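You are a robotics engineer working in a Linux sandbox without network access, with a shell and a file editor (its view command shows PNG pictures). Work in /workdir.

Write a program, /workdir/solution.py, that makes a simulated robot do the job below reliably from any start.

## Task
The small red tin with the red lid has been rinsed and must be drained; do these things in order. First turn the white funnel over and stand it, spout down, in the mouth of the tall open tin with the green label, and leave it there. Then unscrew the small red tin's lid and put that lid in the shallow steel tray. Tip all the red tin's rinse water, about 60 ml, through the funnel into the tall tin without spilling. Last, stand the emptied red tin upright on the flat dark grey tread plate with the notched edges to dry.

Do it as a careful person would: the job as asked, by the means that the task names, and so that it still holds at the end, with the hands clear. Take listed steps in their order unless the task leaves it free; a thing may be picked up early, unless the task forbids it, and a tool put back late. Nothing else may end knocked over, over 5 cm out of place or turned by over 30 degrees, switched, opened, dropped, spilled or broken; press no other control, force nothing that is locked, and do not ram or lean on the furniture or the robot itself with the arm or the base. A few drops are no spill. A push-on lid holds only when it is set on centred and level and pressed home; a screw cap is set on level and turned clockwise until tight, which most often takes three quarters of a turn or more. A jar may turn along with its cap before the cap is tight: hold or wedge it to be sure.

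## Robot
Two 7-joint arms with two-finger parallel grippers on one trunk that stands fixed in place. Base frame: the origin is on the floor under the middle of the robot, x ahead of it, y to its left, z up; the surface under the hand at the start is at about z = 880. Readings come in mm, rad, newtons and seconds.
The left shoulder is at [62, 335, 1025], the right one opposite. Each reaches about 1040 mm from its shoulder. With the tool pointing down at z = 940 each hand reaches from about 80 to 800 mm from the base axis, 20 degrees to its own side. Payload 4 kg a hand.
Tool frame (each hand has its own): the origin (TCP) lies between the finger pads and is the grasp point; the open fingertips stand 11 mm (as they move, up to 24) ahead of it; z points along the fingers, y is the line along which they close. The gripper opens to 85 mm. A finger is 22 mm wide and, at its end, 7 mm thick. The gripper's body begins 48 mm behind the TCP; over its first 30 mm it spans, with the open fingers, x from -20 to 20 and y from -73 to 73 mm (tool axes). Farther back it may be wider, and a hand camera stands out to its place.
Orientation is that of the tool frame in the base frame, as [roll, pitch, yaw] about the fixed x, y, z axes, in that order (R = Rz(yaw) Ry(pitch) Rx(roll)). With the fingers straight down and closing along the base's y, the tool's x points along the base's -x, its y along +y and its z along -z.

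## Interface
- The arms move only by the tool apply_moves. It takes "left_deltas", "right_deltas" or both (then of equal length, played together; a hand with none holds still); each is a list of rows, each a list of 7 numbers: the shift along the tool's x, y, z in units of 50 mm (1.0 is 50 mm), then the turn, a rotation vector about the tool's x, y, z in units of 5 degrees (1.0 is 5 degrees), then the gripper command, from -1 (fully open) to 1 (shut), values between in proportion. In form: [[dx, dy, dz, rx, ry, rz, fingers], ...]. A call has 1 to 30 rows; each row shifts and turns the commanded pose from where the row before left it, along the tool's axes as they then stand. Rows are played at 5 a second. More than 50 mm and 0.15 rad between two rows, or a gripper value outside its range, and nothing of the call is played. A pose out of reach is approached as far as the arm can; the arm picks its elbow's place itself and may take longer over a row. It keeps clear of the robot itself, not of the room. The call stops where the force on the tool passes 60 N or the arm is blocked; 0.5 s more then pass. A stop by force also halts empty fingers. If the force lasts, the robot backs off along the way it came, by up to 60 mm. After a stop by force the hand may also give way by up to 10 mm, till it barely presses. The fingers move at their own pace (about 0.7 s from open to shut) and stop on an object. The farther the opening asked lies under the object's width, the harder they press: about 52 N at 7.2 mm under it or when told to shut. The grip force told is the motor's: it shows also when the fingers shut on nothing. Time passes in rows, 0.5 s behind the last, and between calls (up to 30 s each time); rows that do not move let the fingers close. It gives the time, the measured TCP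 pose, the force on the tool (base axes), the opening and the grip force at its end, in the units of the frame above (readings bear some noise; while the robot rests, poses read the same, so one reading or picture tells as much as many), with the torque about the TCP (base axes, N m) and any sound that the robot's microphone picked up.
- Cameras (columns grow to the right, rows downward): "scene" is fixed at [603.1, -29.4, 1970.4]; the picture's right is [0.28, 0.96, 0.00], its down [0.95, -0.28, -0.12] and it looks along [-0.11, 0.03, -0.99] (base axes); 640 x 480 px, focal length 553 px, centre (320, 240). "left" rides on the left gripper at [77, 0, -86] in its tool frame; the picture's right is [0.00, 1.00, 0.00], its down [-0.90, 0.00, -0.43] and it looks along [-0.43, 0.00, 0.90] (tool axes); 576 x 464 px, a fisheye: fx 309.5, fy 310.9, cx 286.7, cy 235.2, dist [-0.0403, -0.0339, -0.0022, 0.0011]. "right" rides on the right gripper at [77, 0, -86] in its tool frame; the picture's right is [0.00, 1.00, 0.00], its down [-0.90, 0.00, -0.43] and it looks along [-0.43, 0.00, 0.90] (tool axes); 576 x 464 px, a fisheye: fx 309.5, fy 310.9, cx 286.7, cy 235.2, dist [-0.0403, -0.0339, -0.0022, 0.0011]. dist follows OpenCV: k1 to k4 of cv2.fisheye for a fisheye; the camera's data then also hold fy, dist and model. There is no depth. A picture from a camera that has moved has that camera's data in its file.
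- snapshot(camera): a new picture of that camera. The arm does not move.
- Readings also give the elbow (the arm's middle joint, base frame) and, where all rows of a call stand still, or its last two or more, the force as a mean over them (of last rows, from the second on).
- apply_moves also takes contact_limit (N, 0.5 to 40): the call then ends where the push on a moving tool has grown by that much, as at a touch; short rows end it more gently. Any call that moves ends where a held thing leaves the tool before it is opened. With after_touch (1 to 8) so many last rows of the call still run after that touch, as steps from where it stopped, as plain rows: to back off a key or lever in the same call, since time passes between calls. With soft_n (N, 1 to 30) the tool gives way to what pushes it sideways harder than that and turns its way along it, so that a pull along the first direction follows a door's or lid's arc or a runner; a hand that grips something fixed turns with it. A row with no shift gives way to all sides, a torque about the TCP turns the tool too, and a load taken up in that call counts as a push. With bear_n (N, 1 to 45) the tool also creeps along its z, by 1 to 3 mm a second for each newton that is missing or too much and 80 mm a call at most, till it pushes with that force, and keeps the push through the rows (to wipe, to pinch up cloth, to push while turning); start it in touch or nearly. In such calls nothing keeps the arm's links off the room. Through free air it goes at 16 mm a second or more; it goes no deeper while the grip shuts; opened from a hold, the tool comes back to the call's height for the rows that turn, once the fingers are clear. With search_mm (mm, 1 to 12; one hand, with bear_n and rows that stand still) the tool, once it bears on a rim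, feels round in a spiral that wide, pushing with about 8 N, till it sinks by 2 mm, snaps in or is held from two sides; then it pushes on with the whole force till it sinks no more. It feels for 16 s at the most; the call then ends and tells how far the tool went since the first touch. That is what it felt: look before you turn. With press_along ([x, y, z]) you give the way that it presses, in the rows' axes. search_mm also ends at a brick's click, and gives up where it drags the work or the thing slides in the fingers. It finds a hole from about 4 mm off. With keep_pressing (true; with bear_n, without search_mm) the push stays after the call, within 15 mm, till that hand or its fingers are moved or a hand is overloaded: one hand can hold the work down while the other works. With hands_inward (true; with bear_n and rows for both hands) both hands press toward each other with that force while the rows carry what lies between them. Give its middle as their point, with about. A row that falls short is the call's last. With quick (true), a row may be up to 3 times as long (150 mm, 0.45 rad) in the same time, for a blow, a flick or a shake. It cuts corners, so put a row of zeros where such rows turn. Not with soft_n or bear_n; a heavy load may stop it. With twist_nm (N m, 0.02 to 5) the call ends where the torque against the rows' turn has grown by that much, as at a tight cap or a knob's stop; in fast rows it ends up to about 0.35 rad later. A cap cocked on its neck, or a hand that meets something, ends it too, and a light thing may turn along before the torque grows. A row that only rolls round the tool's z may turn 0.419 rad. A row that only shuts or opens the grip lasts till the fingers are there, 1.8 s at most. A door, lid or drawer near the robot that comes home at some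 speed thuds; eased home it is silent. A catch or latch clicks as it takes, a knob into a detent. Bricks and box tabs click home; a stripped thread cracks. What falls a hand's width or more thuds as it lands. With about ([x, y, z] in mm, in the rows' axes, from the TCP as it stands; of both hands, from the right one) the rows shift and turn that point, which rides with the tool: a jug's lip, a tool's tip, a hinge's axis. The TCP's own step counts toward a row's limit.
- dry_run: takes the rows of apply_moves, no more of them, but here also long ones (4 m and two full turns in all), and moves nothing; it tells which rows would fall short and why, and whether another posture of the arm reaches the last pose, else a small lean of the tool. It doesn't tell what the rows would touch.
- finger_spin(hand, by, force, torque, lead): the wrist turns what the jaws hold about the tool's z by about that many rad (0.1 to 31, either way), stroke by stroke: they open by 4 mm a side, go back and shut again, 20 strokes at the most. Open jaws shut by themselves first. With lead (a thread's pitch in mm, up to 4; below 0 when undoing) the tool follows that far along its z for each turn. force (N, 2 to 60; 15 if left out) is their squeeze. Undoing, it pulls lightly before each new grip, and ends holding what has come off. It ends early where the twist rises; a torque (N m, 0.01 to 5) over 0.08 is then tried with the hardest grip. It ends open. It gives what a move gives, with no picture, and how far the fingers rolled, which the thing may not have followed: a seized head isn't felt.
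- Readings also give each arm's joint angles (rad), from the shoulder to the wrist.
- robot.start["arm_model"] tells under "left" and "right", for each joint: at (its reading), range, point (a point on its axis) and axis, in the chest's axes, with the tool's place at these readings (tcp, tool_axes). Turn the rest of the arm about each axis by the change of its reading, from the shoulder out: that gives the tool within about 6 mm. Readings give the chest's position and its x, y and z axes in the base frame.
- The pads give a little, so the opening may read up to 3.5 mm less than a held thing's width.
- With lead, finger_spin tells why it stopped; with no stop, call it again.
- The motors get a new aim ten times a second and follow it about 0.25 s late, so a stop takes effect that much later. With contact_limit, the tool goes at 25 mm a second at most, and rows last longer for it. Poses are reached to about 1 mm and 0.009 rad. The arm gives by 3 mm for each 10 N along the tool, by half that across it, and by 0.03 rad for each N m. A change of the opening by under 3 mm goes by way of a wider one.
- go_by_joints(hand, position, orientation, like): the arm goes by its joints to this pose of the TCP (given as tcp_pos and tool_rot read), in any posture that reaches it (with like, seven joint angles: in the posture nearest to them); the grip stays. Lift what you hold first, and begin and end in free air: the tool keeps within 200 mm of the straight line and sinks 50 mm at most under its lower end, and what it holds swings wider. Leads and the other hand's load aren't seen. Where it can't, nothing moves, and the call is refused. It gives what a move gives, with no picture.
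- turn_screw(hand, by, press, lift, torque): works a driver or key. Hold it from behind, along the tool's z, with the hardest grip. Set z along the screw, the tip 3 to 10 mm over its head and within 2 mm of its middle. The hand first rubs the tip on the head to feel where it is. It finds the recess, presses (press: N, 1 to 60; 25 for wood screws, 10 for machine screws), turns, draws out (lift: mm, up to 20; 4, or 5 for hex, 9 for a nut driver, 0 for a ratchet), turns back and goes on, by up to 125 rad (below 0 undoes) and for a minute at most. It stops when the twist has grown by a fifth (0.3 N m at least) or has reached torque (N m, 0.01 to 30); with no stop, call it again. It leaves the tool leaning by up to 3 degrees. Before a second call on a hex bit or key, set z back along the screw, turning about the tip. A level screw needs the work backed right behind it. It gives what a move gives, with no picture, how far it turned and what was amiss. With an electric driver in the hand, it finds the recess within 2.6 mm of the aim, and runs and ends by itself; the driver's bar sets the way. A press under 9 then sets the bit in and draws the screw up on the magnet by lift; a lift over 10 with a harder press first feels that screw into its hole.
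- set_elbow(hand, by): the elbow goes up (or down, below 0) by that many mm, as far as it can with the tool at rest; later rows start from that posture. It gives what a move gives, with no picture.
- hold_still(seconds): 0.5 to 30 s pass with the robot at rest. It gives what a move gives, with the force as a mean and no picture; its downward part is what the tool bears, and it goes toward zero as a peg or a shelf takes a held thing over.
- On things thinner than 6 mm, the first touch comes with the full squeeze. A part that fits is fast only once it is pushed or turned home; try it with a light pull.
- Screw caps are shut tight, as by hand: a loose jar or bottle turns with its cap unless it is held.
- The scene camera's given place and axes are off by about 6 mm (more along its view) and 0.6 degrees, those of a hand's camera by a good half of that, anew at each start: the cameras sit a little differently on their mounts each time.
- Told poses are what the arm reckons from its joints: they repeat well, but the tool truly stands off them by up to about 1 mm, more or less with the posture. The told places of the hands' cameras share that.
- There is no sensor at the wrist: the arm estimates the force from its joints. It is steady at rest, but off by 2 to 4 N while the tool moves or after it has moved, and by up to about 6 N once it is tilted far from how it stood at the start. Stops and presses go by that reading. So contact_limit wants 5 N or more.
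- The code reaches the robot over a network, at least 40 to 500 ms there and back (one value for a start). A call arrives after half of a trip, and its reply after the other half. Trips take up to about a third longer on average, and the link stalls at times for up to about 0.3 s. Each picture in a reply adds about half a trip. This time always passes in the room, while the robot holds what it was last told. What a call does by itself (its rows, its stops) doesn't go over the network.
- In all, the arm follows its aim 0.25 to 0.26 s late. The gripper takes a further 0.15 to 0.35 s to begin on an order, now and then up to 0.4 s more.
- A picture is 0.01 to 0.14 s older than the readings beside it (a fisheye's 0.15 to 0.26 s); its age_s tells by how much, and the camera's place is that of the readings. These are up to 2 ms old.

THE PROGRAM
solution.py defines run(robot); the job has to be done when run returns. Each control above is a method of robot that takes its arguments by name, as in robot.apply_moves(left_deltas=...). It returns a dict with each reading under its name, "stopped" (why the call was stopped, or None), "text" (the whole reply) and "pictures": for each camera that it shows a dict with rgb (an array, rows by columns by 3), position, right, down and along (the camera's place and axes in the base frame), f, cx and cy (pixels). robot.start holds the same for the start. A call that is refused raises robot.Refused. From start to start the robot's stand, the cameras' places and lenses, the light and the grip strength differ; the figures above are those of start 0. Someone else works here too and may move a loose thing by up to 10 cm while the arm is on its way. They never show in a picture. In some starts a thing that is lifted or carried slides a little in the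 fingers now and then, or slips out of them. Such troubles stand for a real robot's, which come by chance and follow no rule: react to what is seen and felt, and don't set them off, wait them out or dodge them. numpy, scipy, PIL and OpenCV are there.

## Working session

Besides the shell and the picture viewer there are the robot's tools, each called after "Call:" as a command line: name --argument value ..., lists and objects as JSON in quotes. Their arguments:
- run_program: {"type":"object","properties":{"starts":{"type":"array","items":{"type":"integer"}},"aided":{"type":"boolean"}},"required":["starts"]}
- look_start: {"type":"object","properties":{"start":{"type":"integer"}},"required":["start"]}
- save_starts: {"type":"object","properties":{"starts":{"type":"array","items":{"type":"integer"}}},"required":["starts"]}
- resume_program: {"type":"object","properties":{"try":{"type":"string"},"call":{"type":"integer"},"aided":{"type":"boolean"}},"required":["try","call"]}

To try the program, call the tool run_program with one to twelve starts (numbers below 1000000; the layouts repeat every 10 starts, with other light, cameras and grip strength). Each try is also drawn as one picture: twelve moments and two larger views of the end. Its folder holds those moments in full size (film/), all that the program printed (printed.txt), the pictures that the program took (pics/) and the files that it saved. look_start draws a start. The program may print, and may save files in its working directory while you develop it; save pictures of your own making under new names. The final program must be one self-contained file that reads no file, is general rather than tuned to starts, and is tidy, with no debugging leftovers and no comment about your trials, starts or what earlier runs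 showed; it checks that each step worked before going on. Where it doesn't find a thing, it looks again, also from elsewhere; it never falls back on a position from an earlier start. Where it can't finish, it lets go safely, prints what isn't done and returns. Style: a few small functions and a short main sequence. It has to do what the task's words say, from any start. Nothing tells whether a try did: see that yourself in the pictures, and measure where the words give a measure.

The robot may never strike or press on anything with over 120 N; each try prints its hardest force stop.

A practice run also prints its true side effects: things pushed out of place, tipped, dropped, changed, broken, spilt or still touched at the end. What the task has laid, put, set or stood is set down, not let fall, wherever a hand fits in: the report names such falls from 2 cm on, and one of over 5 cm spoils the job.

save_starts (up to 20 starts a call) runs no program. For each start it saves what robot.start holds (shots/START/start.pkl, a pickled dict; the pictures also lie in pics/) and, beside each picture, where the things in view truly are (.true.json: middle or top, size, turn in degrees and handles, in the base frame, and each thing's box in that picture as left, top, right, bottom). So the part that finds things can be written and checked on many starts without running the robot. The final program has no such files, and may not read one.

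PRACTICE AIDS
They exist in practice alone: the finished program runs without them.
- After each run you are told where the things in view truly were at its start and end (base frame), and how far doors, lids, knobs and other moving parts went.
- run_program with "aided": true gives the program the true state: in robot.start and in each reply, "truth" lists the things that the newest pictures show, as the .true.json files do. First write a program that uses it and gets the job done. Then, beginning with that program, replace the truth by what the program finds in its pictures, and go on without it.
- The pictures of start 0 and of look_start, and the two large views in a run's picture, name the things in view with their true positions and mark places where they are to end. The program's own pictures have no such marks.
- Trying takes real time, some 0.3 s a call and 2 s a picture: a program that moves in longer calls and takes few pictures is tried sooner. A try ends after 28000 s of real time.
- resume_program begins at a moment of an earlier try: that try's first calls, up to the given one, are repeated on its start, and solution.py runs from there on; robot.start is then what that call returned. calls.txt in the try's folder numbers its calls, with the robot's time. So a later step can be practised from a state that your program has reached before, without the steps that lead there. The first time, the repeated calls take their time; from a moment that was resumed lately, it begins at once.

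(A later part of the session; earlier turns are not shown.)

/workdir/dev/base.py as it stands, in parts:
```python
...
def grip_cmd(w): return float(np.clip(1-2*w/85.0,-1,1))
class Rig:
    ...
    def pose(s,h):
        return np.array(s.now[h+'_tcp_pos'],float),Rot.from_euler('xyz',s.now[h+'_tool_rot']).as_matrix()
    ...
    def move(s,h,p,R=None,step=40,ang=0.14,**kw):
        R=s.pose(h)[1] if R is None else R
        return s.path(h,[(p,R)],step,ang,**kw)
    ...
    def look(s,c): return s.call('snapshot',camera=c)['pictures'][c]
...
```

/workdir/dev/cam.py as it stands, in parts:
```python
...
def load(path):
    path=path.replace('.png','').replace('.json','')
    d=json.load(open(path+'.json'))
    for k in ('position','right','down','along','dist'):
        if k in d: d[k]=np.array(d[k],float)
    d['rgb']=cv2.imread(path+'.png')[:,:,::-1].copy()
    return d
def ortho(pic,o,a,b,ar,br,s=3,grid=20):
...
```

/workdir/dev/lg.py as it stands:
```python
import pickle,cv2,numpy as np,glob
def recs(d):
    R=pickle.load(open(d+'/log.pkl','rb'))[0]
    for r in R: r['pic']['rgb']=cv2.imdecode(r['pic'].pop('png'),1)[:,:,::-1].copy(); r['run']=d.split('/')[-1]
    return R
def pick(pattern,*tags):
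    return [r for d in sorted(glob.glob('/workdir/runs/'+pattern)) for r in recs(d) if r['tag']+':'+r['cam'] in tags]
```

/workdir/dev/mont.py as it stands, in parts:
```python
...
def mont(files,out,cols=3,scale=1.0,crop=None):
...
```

Call:
run_program --starts '[7,8,9,10,11,12,13,14]' --aided true

```text
start 7: the program ran to its end; ended at 234 s after 109 calls; force stops 0; side effects: none; picture: runs/008_start7/film.png
truly, at the start (base frame, mm): funnel middle [450.0, 240.0, 942.0], turned -90.0 degrees; steam oil tin middle [500.0, 50.0, 959.0], turned -90.0 degrees; tapping paste tin middle [420.0, -130.0, 914.0], turned -90.0 degrees; tread plate middle [751.0, 93.0, 883.0], turned -90.0 degrees; lid middle [420.0, -130.0, 946.0], turned -90.0 degrees; lid middle [370.0, 130.0, 885.0], turned -90.0 degrees; steel parts tray middle [400.0, -320.0, 891.0], turned -90.0 degrees
truly, at the end (base frame, mm): funnel middle [496.0, 59.0, 1019.0], turned 112.0 degrees; steam oil tin middle [500.0, 50.0, 959.0], turned -90.0 degrees; tapping paste tin middle [751.0, 92.0, 918.0], turned -91.0 degrees; tread plate middle [751.0, 93.0, 883.0], turned -90.0 degrees; valve adjuster middle [756.0, -20.0, 909.0], turned to 0.0 degrees (shut -180.0, open 180.0); copper trough middle [656.0, 36.0, 885.0], turned -90.0 degrees; safety valve middle [756.0, -20.0, 894.0], turned -90.0 degrees; copper channel middle [657.0, -3.0, 884.0], turned -90.0 degrees; valve adjuster middle [758.0, -70.0, 909.0], turned to -0.0 degrees (shut -180.0, open 180.0); safety valve middle [758.0, -70.0, 894.0], turned -90.0 degrees; bent black panel middle [947.0, 22.0, 903.0], turned -90.0 degrees; union nut on the gauge pipe middle [583.0, -156.0, 886.0], turned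 -89.0 degrees; pressure gauge middle [652.0, -167.0, 890.0], turned -89.0 degrees; thick copper pipe middle [644.0, -145.0, 887.0], turned -90.0 degrees; union nut on the bent pipe middle [625.0, -214.0, 885.0], turned -90.0 degrees; thin copper pipe middle [670.0, -151.0, 882.0], turned -90.0 degrees
truly, parts that move: valve adjuster turns from -180 (shut) to 180 (open) degrees: 0 at the start, 0 to 0 on the way, -0 at the end; valve spindle slides from 0 (shut) to 2 (open) mm: -0 at the start, -0 to -0 on the way, -0 at the end; valve adjuster turns from -180 (shut) to 180 (open) degrees: 0 at the start, 0 to 0 on the way, 0 at the end; valve adjuster turns from -180 (shut) to 180 (open) degrees: -0 at the start, -0 to -0 on the way, -0 at the end; valve lever turns from 0 (shut) to 60 (open) degrees: -0 at the start, -0 to -0 on the way, -0 at the end



 done

start 8: the program ran to its end; ended at 196 s after 109 calls; force stops 0; side effects: none; picture: runs/008_start8/film.png
truly, at the start (base frame, mm): funnel middle [500.0, 190.0, 942.0], turned -90.0 degrees; steam oil tin middle [550.0, 0.0, 959.0], turned -90.0 degrees; tapping paste tin middle [470.0, -180.0, 914.0], turned -90.0 degrees; tread plate middle [801.0, 43.0, 883.0], turned -90.0 degrees; lid middle [470.0, -180.0, 946.0], turned -90.0 degrees; lid middle [420.0, 80.0, 885.0], turned -90.0 degrees; steel parts tray middle [450.0, -370.0, 891.0], turned -90.0 degrees
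truly, at the end (base frame, mm): funnel middle [545.0, 9.0, 1019.0], turned 111.0 degrees; steam oil tin middle [550.0, 0.0, 959.0], turned -90.0 degrees; tapping paste tin middle [793.0, 52.0, 918.0], turned -90.0 degrees; tread plate middle [801.0, 43.0, 883.0], turned -90.0 degrees; valve adjuster middle [806.0, -70.0, 909.0], turned to 0.0 degrees (shut -180.0, open 180.0); copper trough middle [706.0, -14.0, 885.0], turned -90.0 degrees; safety valve middle [806.0, -70.0, 894.0], turned -90.0 degrees; copper channel middle [707.0, -53.0, 884.0], turned -90.0 degrees; valve adjuster middle [808.0, -120.0, 909.0], turned to -0.0 degrees (shut -180.0, open 180.0); safety valve middle [808.0, -120.0, 894.0], turned -90.0 degrees; bent black panel middle [997.0, -28.0, 903.0], turned -90.0 degrees; union nut on the gauge pipe middle [633.0, -206.0, 886.0], turned -89.0 degrees; pressure gauge middle [702.0, -217.0, 890.0], turned -89.0 degrees; thick copper pipe middle [694.0, -195.0, 887.0], turned -90.0 degrees; union nut on the bent pipe middle [675.0, -264.0, 885.0], turned -90.0 degrees; thin copper pipe middle [720.0, -201.0, 882.0], turned -90.0 degrees
truly, parts that move: valve adjuster turns from -180 (shut) to 180 (open) degrees: 0 at the start, 0 to 0 on the way, -0 at the end; valve spindle slides from 0 (shut) to 2 (open) mm: -0 at the start, -0 to -0 on the way, -0 at the end; valve adjuster turns from -180 (shut) to 180 (open) degrees: 0 at the start, 0 to 0 on the way, 0 at the end; valve adjuster turns from -180 (shut) to 180 (open) degrees: -0 at the start, -0 to -0 on the way, -0 at the end



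 done

start 9: the program ran to its end; ended at 196 s after 109 calls; force stops 0; side effects: none; picture: runs/008_start9/film.png
truly, at the start (base frame, mm): funnel middle [500.0, 240.0, 942.0], turned -90.0 degrees; steam oil tin middle [550.0, 50.0, 959.0], turned -90.0 degrees; tapping paste tin middle [470.0, -130.0, 914.0], turned -90.0 degrees; tread plate middle [801.0, 93.0, 883.0], turned -90.0 degrees; lid middle [470.0, -130.0, 946.0], turned -90.0 degrees; lid middle [420.0, 130.0, 885.0], turned -90.0 degrees; steel parts tray middle [450.0, -320.0, 891.0], turned -90.0 degrees
truly, at the end (base frame, mm): funnel middle [544.0, 59.0, 1019.0], turned 109.0 degrees; steam oil tin middle [550.0, 50.0, 959.0], turned -90.0 degrees; tapping paste tin middle [801.0, 93.0, 918.0], turned -91.0 degrees; tread plate middle [801.0, 93.0, 883.0], turned -90.0 degrees; valve adjuster middle [806.0, -20.0, 909.0], turned to 0.0 degrees (shut -180.0, open 180.0); copper trough middle [706.0, 36.0, 885.0], turned -90.0 degrees; safety valve middle [806.0, -20.0, 894.0], turned -90.0 degrees; copper channel middle [707.0, -3.0, 884.0], turned -90.0 degrees; valve adjuster middle [808.0, -70.0, 909.0], turned to -0.0 degrees (shut -180.0, open 180.0); safety valve middle [808.0, -70.0, 894.0], turned -90.0 degrees; bent black panel middle [997.0, 22.0, 903.0], turned -90.0 degrees; union nut on the gauge pipe middle [633.0, -156.0, 886.0], turned -89.0 degrees; pressure gauge middle [702.0, -167.0, 890.0], turned -89.0 degrees; thick copper pipe middle [694.0, -145.0, 887.0], turned -90.0 degrees; union nut on the bent pipe middle [675.0, -214.0, 885.0], turned -90.0 degrees; thin copper pipe middle [720.0, -151.0, 882.0], turned -90.0 degrees
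truly, parts that move: valve adjuster turns from -180 (shut) to 180 (open) degrees: 0 at the start, 0 to 0 on the way, -0 at the end; valve spindle slides from 0 (shut) to 2 (open) mm: -0 at the start, -0 to -0 on the way, -0 at the end; valve adjuster turns from -180 (shut) to 180 (open) degrees: 0 at the start, 0 to 0 on the way, 0 at the end; valve adjuster turns from -180 (shut) to 180 (open) degrees: -0 at the start, -0 to -0 on the way, -0 at the end



 done

start 10: the program ran to its end; ended at 159 s after 93 calls; force stops 0; side effects: spilled 8 ml or g; something was spilt; picture: runs/008_start10/film.png
truly, at the start (base frame, mm): funnel middle [500.0, 240.0, 942.0], turned -90.0 degrees; steam oil tin middle [550.0, 50.0, 959.0], turned -90.0 degrees; tapping paste tin middle [470.0, -130.0, 914.0], turned -90.0 degrees; tread plate middle [801.0, 93.0, 883.0], turned -90.0 degrees; lid middle [470.0, -130.0, 946.0], turned -90.0 degrees; lid middle [420.0, 130.0, 885.0], turned -90.0 degrees; steel parts tray middle [450.0, -320.0, 891.0], turned -90.0 degrees
truly, at the end (base frame, mm): funnel middle [545.0, 59.0, 1019.0], turned 109.0 degrees; steam oil tin middle [550.0, 50.0, 959.0], turned -90.0 degrees; tapping paste tin middle [499.0, -129.0, 914.0], turned -84.0 degrees; tread plate middle [801.0, 93.0, 883.0], turned -90.0 degrees; lid middle [420.0, 130.0, 885.0], turned -90.0 degrees; copper trough middle [706.0, 36.0, 885.0], turned -90.0 degrees; copper channel middle [707.0, -3.0, 884.0], turned -90.0 degrees; union nut on the gauge pipe middle [633.0, -156.0, 886.0], turned -89.0 degrees; pressure gauge middle [702.0, -167.0, 890.0], turned -89.0 degrees; thin copper pipe middle [720.0, -151.0, 882.0],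 turned -90.0 degrees; thick copper pipe middle [694.0, -145.0, 887.0], turned -90.0 degrees; valve adjuster middle [806.0, -20.0, 909.0], turned to 0.0 degrees (shut -180.0, open 180.0); safety valve middle [806.0, -20.0, 894.0], turned -90.0 degrees; valve adjuster middle [808.0, -70.0, 909.0], turned to -0.0 degrees (shut -180.0, open 180.0); union nut on the bent pipe middle [675.0, -214.0, 885.0], turned -90.0 degrees; safety valve middle [808.0, -70.0, 894.0], turned -90.0 degrees
truly, parts that move: valve adjuster turns from -180 (shut) to 180 (open) degrees: 0 at the start, 0 to 0 on the way, 0 at the end; valve spindle slides from 0 (shut) to 2 (open) mm: -0 at the start, -0 to -0 on the way, -0 at the end; valve adjuster turns from -180 (shut) to 180 (open) degrees: 0 at the start, 0 to 0 on the way, 0 at the end; valve adjuster turns from -180 (shut) to 180 (open) degrees: -0 at the start, -0 to -0 on the way, -0 at the end



 tin lost over funnel

start 11: the program ran to its end; ended at 68 s after 39 calls; force stops 0; side effects: none; picture: runs/008_start11/film.png
truly, at the start (base frame, mm): funnel middle [450.0, 240.0, 942.0], turned -90.0 degrees; steam oil tin middle [500.0, 50.0, 959.0], turned -90.0 degrees; tapping paste tin middle [420.0, -130.0, 914.0], turned -90.0 degrees; tread plate middle [751.0, 93.0, 883.0], turned -90.0 degrees; lid middle [420.0, -130.0, 946.0], turned -90.0 degrees; lid middle [370.0, 130.0, 885.0], turned -90.0 degrees; steel parts tray middle [400.0, -320.0, 891.0], turned -90.0 degrees
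truly, at the end (base frame, mm): funnel middle [494.0, 58.0, 1019.0], turned 114.0 degrees; steam oil tin middle [500.0, 50.0, 959.0], turned -90.0 degrees; tapping paste tin middle [420.0, -130.0, 914.0], turned -90.0 degrees; tread plate middle [751.0, 93.0, 883.0], turned -90.0 degrees; lid middle [420.0, -130.0, 946.0], turned -90.0 degrees; steel parts tray middle [400.0, -320.0, 891.0], turned -90.0 degrees; pressure gauge middle [652.0, -167.0, 890.0], turned -89.0 degrees; thick copper pipe middle [644.0, -145.0, 887.0], turned -90.0 degrees; bent copper pipe middle [660.0, -233.0, 887.0], turned -90.0 degrees; thin copper pipe middle [670.0, -151.0, 882.0], turned -90.0 degrees; scouring pad middle [640.0, 420.0, 886.0]
truly, parts that move: valve adjuster turns from -180 (shut) to 180 (open) degrees: 0 at the start, 0 to 0 on the way, 0 at the end; valve spindle slides from 0 (shut) to 2 (open) mm: -0 at the start, -0 to -0 on the way, -0 at the end; timer dial turns from 0 (shut) to 120 (open) degrees: 0 at the start, 0 to 0 on the way, 0 at the end; valve adjuster turns from -180 (shut) to 180 (open) degrees: 0 at the start, 0 to 0 on the way, 0 at the end; valve adjuster turns from -180 (shut) to 180 (open) degrees: -0 at the start, -0 to -0 on the way, -0 at the end



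 refused it found no way there; nothing moved

start 12: the program ran to its end; ended at 198 s after 109 calls; force stops 0; side effects: none; picture: runs/008_start12/film.png
truly, at the start (base frame, mm): funnel middle [500.0, 190.0, 942.0], turned -90.0 degrees; steam oil tin middle [550.0, 0.0, 959.0], turned -90.0 degrees; tapping paste tin middle [470.0, -180.0, 914.0], turned -90.0 degrees; tread plate middle [801.0, 43.0, 883.0], turned -90.0 degrees; lid middle [470.0, -180.0, 946.0], turned -90.0 degrees; lid middle [420.0, 80.0, 885.0], turned -90.0 degrees; steel parts tray middle [450.0, -370.0, 891.0], turned -90.0 degrees
truly, at the end (base frame, mm): funnel middle [545.0, 9.0, 1019.0], turned 110.0 degrees; steam oil tin middle [550.0, 0.0, 959.0], turned -90.0 degrees; tapping paste tin middle [801.0, 44.0, 918.0], turned -90.0 degrees; tread plate middle [801.0, 43.0, 883.0], turned -90.0 degrees; valve adjuster middle [806.0, -70.0, 909.0], turned to 0.0 degrees (shut -180.0, open 180.0); copper trough middle [706.0, -14.0, 885.0], turned -90.0 degrees; safety valve middle [806.0, -70.0, 894.0], turned -90.0 degrees; copper channel middle [707.0, -53.0, 884.0], turned -90.0 degrees; valve adjuster middle [808.0, -120.0, 909.0], turned to -0.0 degrees (shut -180.0, open 180.0); safety valve middle [808.0, -120.0, 894.0], turned -90.0 degrees; bent black panel middle [997.0, -28.0, 903.0], turned -90.0 degrees; union nut on the gauge pipe middle [633.0, -206.0, 886.0], turned -89.0 degrees; pressure gauge middle [702.0, -217.0, 890.0], turned -89.0 degrees; thick copper pipe middle [694.0, -195.0, 887.0], turned -90.0 degrees; union nut on the bent pipe middle [675.0, -264.0, 885.0], turned -90.0 degrees; thin copper pipe middle [720.0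, -201.0, 882.0], turned -90.0 degrees
truly, parts that move: valve adjuster turns from -180 (shut) to 180 (open) degrees: 0 at the start, 0 to 0 on the way, -0 at the end; valve spindle slides from 0 (shut) to 2 (open) mm: -0 at the start, -0 to -0 on the way, -0 at the end; valve adjuster turns from -180 (shut) to 180 (open) degrees: 0 at the start, 0 to 0 on the way, 0 at the end; valve adjuster turns from -180 (shut) to 180 (open) degrees: -0 at the start, -0 to -0 on the way, -0 at the end



 done

start 13: the program ran to its end; ended at 200 s after 109 calls; force stops 0; side effects: none; picture: runs/008_start13/film.png
truly, at the start (base frame, mm): funnel middle [500.0, 240.0, 942.0], turned -90.0 degrees; steam oil tin middle [550.0, 50.0, 959.0], turned -90.0 degrees; tapping paste tin middle [470.0, -130.0, 914.0], turned -90.0 degrees; tread plate middle [801.0, 93.0, 883.0], turned -90.0 degrees; lid middle [470.0, -130.0, 946.0], turned -90.0 degrees; lid middle [420.0, 130.0, 885.0], turned -90.0 degrees; steel parts tray middle [450.0, -320.0, 891.0], turned -90.0 degrees
truly, at the end (base frame, mm): funnel middle [546.0, 60.0, 1019.0], turned 109.0 degrees; steam oil tin middle [550.0, 50.0, 959.0], turned -90.0 degrees; tapping paste tin middle [801.0, 94.0, 918.0], turned -91.0 degrees; tread plate middle [801.0, 93.0, 883.0], turned -90.0 degrees; valve adjuster middle [806.0, -20.0, 909.0], turned to 0.0 degrees (shut -180.0, open 180.0); copper trough middle [706.0, 36.0, 885.0], turned -90.0 degrees; safety valve middle [806.0, -20.0, 894.0], turned -90.0 degrees; copper channel middle [707.0, -3.0, 884.0], turned -90.0 degrees; valve adjuster middle [808.0, -70.0, 909.0], turned to -0.0 degrees (shut -180.0, open 180.0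); safety valve middle [808.0, -70.0, 894.0], turned -90.0 degrees; bent black panel middle [997.0, 22.0, 903.0], turned -90.0 degrees; union nut on the gauge pipe middle [633.0, -156.0, 886.0], turned -89.0 degrees; pressure gauge middle [702.0, -167.0, 890.0], turned -89.0 degrees; thick copper pipe middle [694.0, -145.0, 887.0], turned -90.0 degrees; union nut on the bent pipe middle [675.0, -214.0, 885.0], turned -90.0 degrees; thin copper pipe middle [720.0, -151.0, 882.0], turned -90.0 degrees
truly, parts that move: valve adjuster turns from -180 (shut) to 180 (open) degrees: 0 at the start, 0 to 0 on the way, 0 at the end; valve spindle slides from 0 (shut) to 2 (open) mm: -0 at the start, -0 to -0 on the way, -0 at the end; valve adjuster turns from -180 (shut) to 180 (open) degrees: 0 at the start, 0 to 0 on the way, 0 at the end; valve adjuster turns from -180 (shut) to 180 (open) degrees: -0 at the start, -0 to -0 on the way, -0 at the end



 done

start 14: the program ran to its end; ended at 211 s after 109 calls; force stops 0; side effects: none; picture: runs/008_start14/film.png
truly, at the start (base frame, mm): funnel middle [450.0, 240.0, 942.0], turned -90.0 degrees; steam oil tin middle [500.0, 50.0, 959.0], turned -90.0 degrees; tapping paste tin middle [420.0, -130.0, 914.0], turned -90.0 degrees; tread plate middle [751.0, 93.0, 883.0], turned -90.0 degrees; lid middle [420.0, -130.0, 946.0], turned -90.0 degrees; lid middle [370.0, 130.0, 885.0], turned -90.0 degrees; steel parts tray middle [400.0, -320.0, 891.0], turned -90.0 degrees
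truly, at the end (base frame, mm): funnel middle [495.0, 59.0, 1019.0], turned 108.0 degrees; steam oil tin middle [500.0, 50.0, 959.0], turned -90.0 degrees; tapping paste tin middle [752.0, 93.0, 918.0], turned -91.0 degrees; tread plate middle [751.0, 93.0, 883.0], turned -90.0 degrees; valve adjuster middle [756.0, -20.0, 909.0], turned to 0.0 degrees (shut -180.0, open 180.0); copper trough middle [656.0, 36.0, 885.0], turned -90.0 degrees; safety valve middle [756.0, -20.0, 894.0], turned -90.0 degrees; copper channel middle [657.0, -3.0, 884.0], turned -90.0 degrees; valve adjuster middle [758.0, -70.0, 909.0], turned to -0.0 degrees (shut -180.0, open 180.0); safety valve middle [758.0, -70.0, 894.0], turned -90.0 degrees; bent black panel middle [947.0, 22.0, 903.0], turned -90.0 degrees; union nut on the gauge pipe middle [583.0, -156.0, 886.0], turned -89.0 degrees; pressure gauge middle [652.0, -167.0, 890.0], turned -89.0 degrees; thick copper pipe middle [644.0, -145.0, 887.0], turned -90.0 degrees; union nut on the bent pipe middle [625.0, -214.0, 885.0], turned -90.0 degrees; thin copper pipe middle [670.0, -151.0, 882.0], turned -90.0 degrees
truly, parts that move: valve adjuster turns from -180 (shut) to 180 (open) degrees: 0 at the start, 0 to 0 on the way, 0 at the end; valve spindle slides from 0 (shut) to 2 (open) mm: -0 at the start, -0 to -0 on the way, -0 at the end; valve adjuster turns from -180 (shut) to 180 (open) degrees: 0 at the start, 0 to 0 on the way, 0 at the end; valve adjuster turns from -180 (shut) to 180 (open) degrees: -0 at the start, -0 to -0 on the way, -0 at the end



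 done
```

```bash
cd /workdir/dev; python3 ev.py ../runs/008_start* | grep -v "changed by as much" | cut -c1-200; python3 - <<'EOF'
import pickle,numpy as np
for s,a,b in ((10,83,90),(8,83,107)):
  recs,ev,res=pickle.load(open(f'../runs/008_start{s}/log.pkl','rb'))
  for n,name,t,tr,now,stop,snd in ev[a:b]:
    if name!='snapshot':print(s,n,t,tr['red'],now['left_tcp_pos'],now['left_opening'],now['left_grasp_force'],(stop or '')[:130])
EOF
tail -3 ../runs/008_start11/calls.txt
```

```text
== ../runs/008_start10 tin lost over funnel
86 apply_moves 153.1 red ([471.0, -130.0, 944.0], -87.0, 3) -> ([499.0, -129.0, 914.0], -84.0, 0) held ['left'] d 144 [array([-118.,  -20.,   77.])] 0.0 63.9
86 apply_moves 153.1 STOP stopped in row 7 (left hand): the held thing left the tool; the commanded pose is now the  {}
== ../runs/008_start11 refused it found no way there; nothing moved
4 apply_moves 7.8 funnel ([450.0, 240.0, 942.0], -90.0, 0) -> ([450.0, 282.0, 943.0], -91.0, 0) held [] d 42 [] 50.4 85.2
5 snapshot 7.8 funnel ([450.0, 282.0, 943.0], -91.0, 0) -> ([450.0, 303.0, 942.0], -92.0, 0) held [] d 21 [] 50.4 85.2
== ../runs/008_start12 done
== ../runs/008_start13 done
== ../runs/008_start14 done
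31 apply_moves 58.5 funnel ([496.0, 62.0, 1022.0], 109.0, 178) -> ([495.0, 59.0, 1019.0], 108.0, 177) held [] d 4 [] 50.0 21.6
== ../runs/008_start7 done
31 apply_moves 64.2 funnel ([498.0, 59.0, 1021.0], 112.0, 179) -> ([495.0, 59.0, 1019.0], 112.0, 179) held [] d 4 [] 50.0 21.6
== ../runs/008_start8 done
75 apply_moves 144.7 lid ([470.0, -179.0, 1061.0], -130.0, 0) -> ([451.0, -369.0, 1037.0], -128.0, 1) held ['right'] d 3 [array([ 0., -0., 13.])] 53.5 52.4
87 apply_moves 162.2 red ([468.0, -178.0, 1145.0], -85.0, 0) -> ([521.0, -15.0, 1135.0], -105.0, 3) held ['left'] d 4 [array([2., 0., 1.])] 53.5 64.0
97 apply_moves 182.5 red ([528.0, -10.0, 1176.0], -28.0, 125) -> ([516.0, -4.0, 1139.0], -105.0, 8) held ['left'] d 10 [array([  1.,  -0., -10.])] 53.5 64.0
100 apply_moves 187.3 red ([516.0, -4.0, 1139.0], -105.0, 8) -> ([790.0, 55.0, 1002.0], -91.0, 10) held ['left'] d 5 [array([  0.,  -0., -15.])] 53.5 64.0
106 apply_moves 193.3 red ([788.0, 55.0, 920.0], -90.0, 10) -> ([793.0, 52.0, 918.0], -90.0, 1) held [] d 6 [] 85.2 64.0
== ../runs/008_start9 done
10 84 151.0 ([471.0, -130.0, 944.0], -87.0, 3) [465.4, -126.1, 940.4] 54.1 45.2 
10 86 153.1 ([499.0, -129.0, 914.0], -84.0, 0) [465.2, -126.2, 1051.9] 0.0 38.2 stopped in row 7 (left hand): the held thing left the tool; the commanded pose is now the measured one
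10 87 155.7 ([499.0, -129.0, 914.0], -84.0, 0) [517.1, 38.6, 1133.4] 0.0 38.5 
8 84 157.0 ([468.0, -180.0, 944.0], -85.0, 0) [465.2, -176.9, 940.9] 53.5 47.1 
8 86 159.8 ([468.0, -178.0, 1145.0], -85.0, 0) [464.5, -175.2, 1141.2] 53.5 47.3 
8 87 162.2 ([521.0, -15.0, 1135.0], -105.0, 3) [520.8, -13.7, 1133.7] 53.5 46.9 
8 90 164.9 ([505.0, -23.0, 1131.0], -94.0, 45) [503.6, -22.8, 1130.8] 53.5 46.8 
8 92 169.9 ([511.0, -21.0, 1162.0], -56.0, 90) [508.8, -20.0, 1162.0] 53.5 46.2 
8 94 173.1 ([528.0, -10.0, 1176.0], -28.0, 125) [526.7, -9.7, 1176.8] 53.5 45.1 
8 95 176.7 ([528.0, -10.0, 1176.0], -28.0, 125) [526.6, -9.7, 1177.1] 53.5 45.3 
8 97 182.5 ([516.0, -4.0, 1139.0], -105.0, 8) [520.0, -11.9, 1134.1] 53.5 43.5 
8 98 184.0 ([516.0, -4.0, 1139.0], -105.0, 8) [520.1, -11.8, 1134.1] 53.5 44.5 
8 100 187.3 ([790.0, 55.0, 1002.0], -91.0, 10) [799.2, 45.3, 996.2] 53.5 43.2 
8 104 189.2 ([788.0, 55.0, 934.0], -90.0, 10) [797.5, 45.1, 927.3] 53.5 43.5 
8 105 192.1 ([788.0, 55.0, 920.0], -90.0, 10) [797.7, 45.7, 914.1] 53.5 43.4 stopped in row 10 (left hand): the force on the tool changed by as much as was asked; the commanded pose now lies on the row's lin
8 106 193.3 ([793.0, 52.0, 918.0], -90.0, 1) [797.6, 45.7, 914.0] 85.2 0.1 
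36 64.8 s snapshot
37 65.2 s snapshot
38 67.6 s apply_moves
```

```bash
cd /workdir/dev; cat > e7.py <<'EOF'
def run(robot):
    g=Rig(robot); g.grip['left']=1; g.grip['right']=grip_cmd(64)
    p,R=g.pose('left'); g.look('left')
    for k in range(1,11):
        r=g.move('left',p+[0,0,15*k],step=5)
        t=[t for t in r['truth'] if t['name']=='tapping paste tin'][0]
        print(r['t'],r['left_tcp_pos'][2],r['left_opening'],r['left_grasp_force'],t['centre'],t['tilt'],(r['stopped'] or '')[:60],[k for k in r if 'sound' in k or 'hear' in k])
        if r['left_opening']<30: print(r['text'][:150]); break
    g.look('left')
EOF
cat base.py e7.py > ../solution.py
```

```text
(no output)
```

Call:
resume_program --try "008_start10" --call 83 --aided true

```text
start 10: the program ran to its end; ended at 167 s after 12 calls; force stops 0; side effects: tapping paste is still touched; picture: runs/009_start10/film.png
truly, at the start (base frame, mm): funnel middle [500.0, 240.0, 942.0], turned -90.0 degrees; steam oil tin middle [550.0, 50.0, 959.0], turned -90.0 degrees; tapping paste tin middle [470.0, -130.0, 914.0], turned -90.0 degrees; tread plate middle [801.0, 93.0, 883.0], turned -90.0 degrees; lid middle [470.0, -130.0, 946.0], turned -90.0 degrees; lid middle [420.0, 130.0, 885.0], turned -90.0 degrees; steel parts tray middle [450.0, -320.0, 891.0], turned -90.0 degrees
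truly, at the end (base frame, mm): funnel middle [545.0, 59.0, 1019.0], turned 109.0 degrees; steam oil tin middle [550.0, 50.0, 959.0], turned -90.0 degrees; tapping paste tin middle [469.0, -130.0, 1024.0], turned -93.0 degrees; tread plate middle [801.0, 93.0, 883.0], turned -90.0 degrees; union nut on the gauge pipe middle [633.0, -156.0, 886.0], turned -89.0 degrees; lid middle [451.0, -320.0, 889.0], turned -127.0 degrees; steel parts tray middle [450.0, -320.0, 891.0], turned -90.0 degrees; pressure gauge middle [702.0, -167.0, 890.0], turned -89.0 degrees; union nut on the bent pipe middle [675.0, -214.0, 885.0], turned -90.0 degrees; thick copper pipe middle [694.0, -145.0, 887.0], turned -90.0 degrees; thin copper pipe middle [720.0, -151.0, 882.0], turned -90.0 degrees; lid middle [420.0, 130.0, 885.0], turned -90.0 degrees; bent copper pipe middle [710.0, -233.0, 887.0], turned -90.0 degrees; copper channel middle [707.0, -3.0, 884.0], turned -90.0 degrees; copper trough middle [706.0, 36.0, 885.0], turned -90.0 degrees; copper washer middle [778.0, -202.0, 881.0], turned -90.0 degrees
truly, parts that move: valve adjuster turns from -180 (shut) to 180 (open) degrees: 0 at the start, 0 to 0 on the way, 0 at the end; valve adjuster turns from -180 (shut) to 180 (open) degrees: 0 at the start, 0 to 0 on the way, 0 at the end; valve adjuster turns from -180 (shut) to 180 (open) degrees: -0 at the start, -0 to -0 on the way, -0 at the end
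154.6 926.1 53.6 43.8 [466.0, -127.0, 927.0] 3  []
155.8 940.4 53.6 43.4 [466.0, -128.0, 941.0] 3  []
157.3 955.3 46.4 8.2 [470.0, -130.0, 920.0] 26  []
158.7 970.9 46.1 43.6 [469.0, -130.0, 935.0] 25  []
159.9 985.6 46.1 43.6 [469.0, -130.0, 950.0] 25  []
161.2 1001.2 46.1 43.8 [470.0, -130.0, 965.0] 25  []
162.4 1015.3 46.1 44.6 [468.0, -130.0, 979.0] 25  []
163.8 1032.0 46.1 43.9 [469.0, -130.0, 996.0] 25  []
165.0 1045.4 46.1 43.4 [469.0, -130.0, 1009.0] 25  []
166.4 1060.4 46.1 43.8 [469.0, -130.0, 1024.0] 25  []
```

Call:
resume_program --try "007_start5" --call 83 --aided true

```text
start 5: the program ran to its end; ended at 187 s after 12 calls; force stops 0; side effects: tapping paste is still touched; picture: runs/010_start5/film.png
truly, at the start (base frame, mm): funnel middle [500.0, 190.0, 942.0], turned -90.0 degrees; steam oil tin middle [550.0, 0.0, 959.0], turned -90.0 degrees; tapping paste tin middle [470.0, -180.0, 914.0], turned -90.0 degrees; tread plate middle [801.0, 43.0, 883.0], turned -90.0 degrees; lid middle [470.0, -180.0, 946.0], turned -90.0 degrees; lid middle [420.0, 80.0, 885.0], turned -90.0 degrees; steel parts tray middle [450.0, -370.0, 891.0], turned -90.0 degrees
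truly, at the end (base frame, mm): funnel middle [544.0, 9.0, 1019.0], turned 111.0 degrees; steam oil tin middle [550.0, 0.0, 959.0], turned -90.0 degrees; tapping paste tin middle [475.0, -184.0, 1035.0], turned -89.0 degrees; tread plate middle [801.0, 43.0, 883.0], turned -90.0 degrees; union nut on the gauge pipe middle [633.0, -206.0, 886.0], turned -89.0 degrees; lid middle [452.0, -369.0, 889.0], turned -124.0 degrees; steel parts tray middle [450.0, -370.0, 891.0], turned -90.0 degrees; pressure gauge middle [702.0, -217.0, 890.0], turned -89.0 degrees; union nut on the bent pipe middle [675.0, -264.0, 885.0], turned -90.0 degrees; thick copper pipe middle [694.0, -195.0, 887.0], turned -90.0 degrees; thin copper pipe middle [720.0, -201.0, 882.0], turned -90.0 degrees; lid middle [420.0, 80.0, 885.0], turned -90.0 degrees; bent copper pipe middle [710.0, -283.0, 887.0], turned -90.0 degrees; copper channel middle [707.0, -53.0, 884.0], turned -90.0 degrees; copper trough middle [706.0, -14.0, 885.0], turned -90.0 degrees; copper washer middle [778.0, -252.0, 881.0], turned -90.0 degrees
truly, parts that move: valve adjuster turns from -180 (shut) to 180 (open) degrees: 0 at the start, 0 to 0 on the way, -0 at the end; valve adjuster turns from -180 (shut) to 180 (open) degrees: 0 at the start, 0 to 0 on the way, 0 at the end; valve adjuster turns from -180 (shut) to 180 (open) degrees: -0 at the start, -0 to -0 on the way, -0 at the end
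172.9 925.3 54.0 46.2 [471.0, -180.0, 929.0] 1  []
174.4 939.5 54.0 46.9 [474.0, -184.0, 916.0] 5  []
176.0 954.9 54.0 46.1 [476.0, -185.0, 931.0] 5  []
177.7 970.1 54.0 46.3 [475.0, -184.0, 947.0] 5  []
179.1 985.2 54.0 46.0 [475.0, -185.0, 962.0] 5  []
180.5 999.2 54.0 46.0 [476.0, -184.0, 976.0] 5  []
182.2 1015.6 54.0 46.5 [474.0, -184.0, 992.0] 5  []
183.6 1029.4 54.0 46.0 [476.0, -184.0, 1006.0] 5  []
185.2 1045.0 54.0 46.1 [475.0, -184.0, 1021.0] 5  []
186.7 1059.6 54.0 46.3 [475.0, -184.0, 1036.0] 5  []
```

```bash
cd /workdir/dev; python3 -c "
from lg import *; from cam import *; from mont import mont
out=[]
for r in pick('007_start[34]','f_over:right'):
    out.append(ortho(r['pic'],np.array(r['truth']['tall']['centre'])+[0,0,79],[1,0,0],[0,1,0],(-50,50),(-50,50),4,10))
for r in pick('007_start[34]','lid_off:right'):
    out.append(ortho(r['pic'],np.array(r['truth']['red']['centre'])+[0,0,34],[1,0,0],[0,1,0],(-50,50),(-50,50),4,10))
def side(p,c,ar,br,s):
    v=(c-p['position'])*[1,1,0]; v/=np.linalg.norm(v); return ortho(p,c,np.cross(v,[0,0,1]),[0,0,1],ar,br,s,10)
for r in pick('007_start[3]','p_0:right','r_open:left'):
    out.append(side(r['pic'],np.array(r['truth']['red']['centre'])-[0,0,34.],(-50,50),(-20,80),4))
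p=load('../runs/002_start0/pics/022_left')
out.append(side(p,np.array([550,50,880.]),(-50,50),(80,180),4))
out.append(side(p,np.array([470,-130,880.]),(-50,50),(-20,80),4))
mont(out,'/tmp/m.png',4)"
```

```text
(no output)
```

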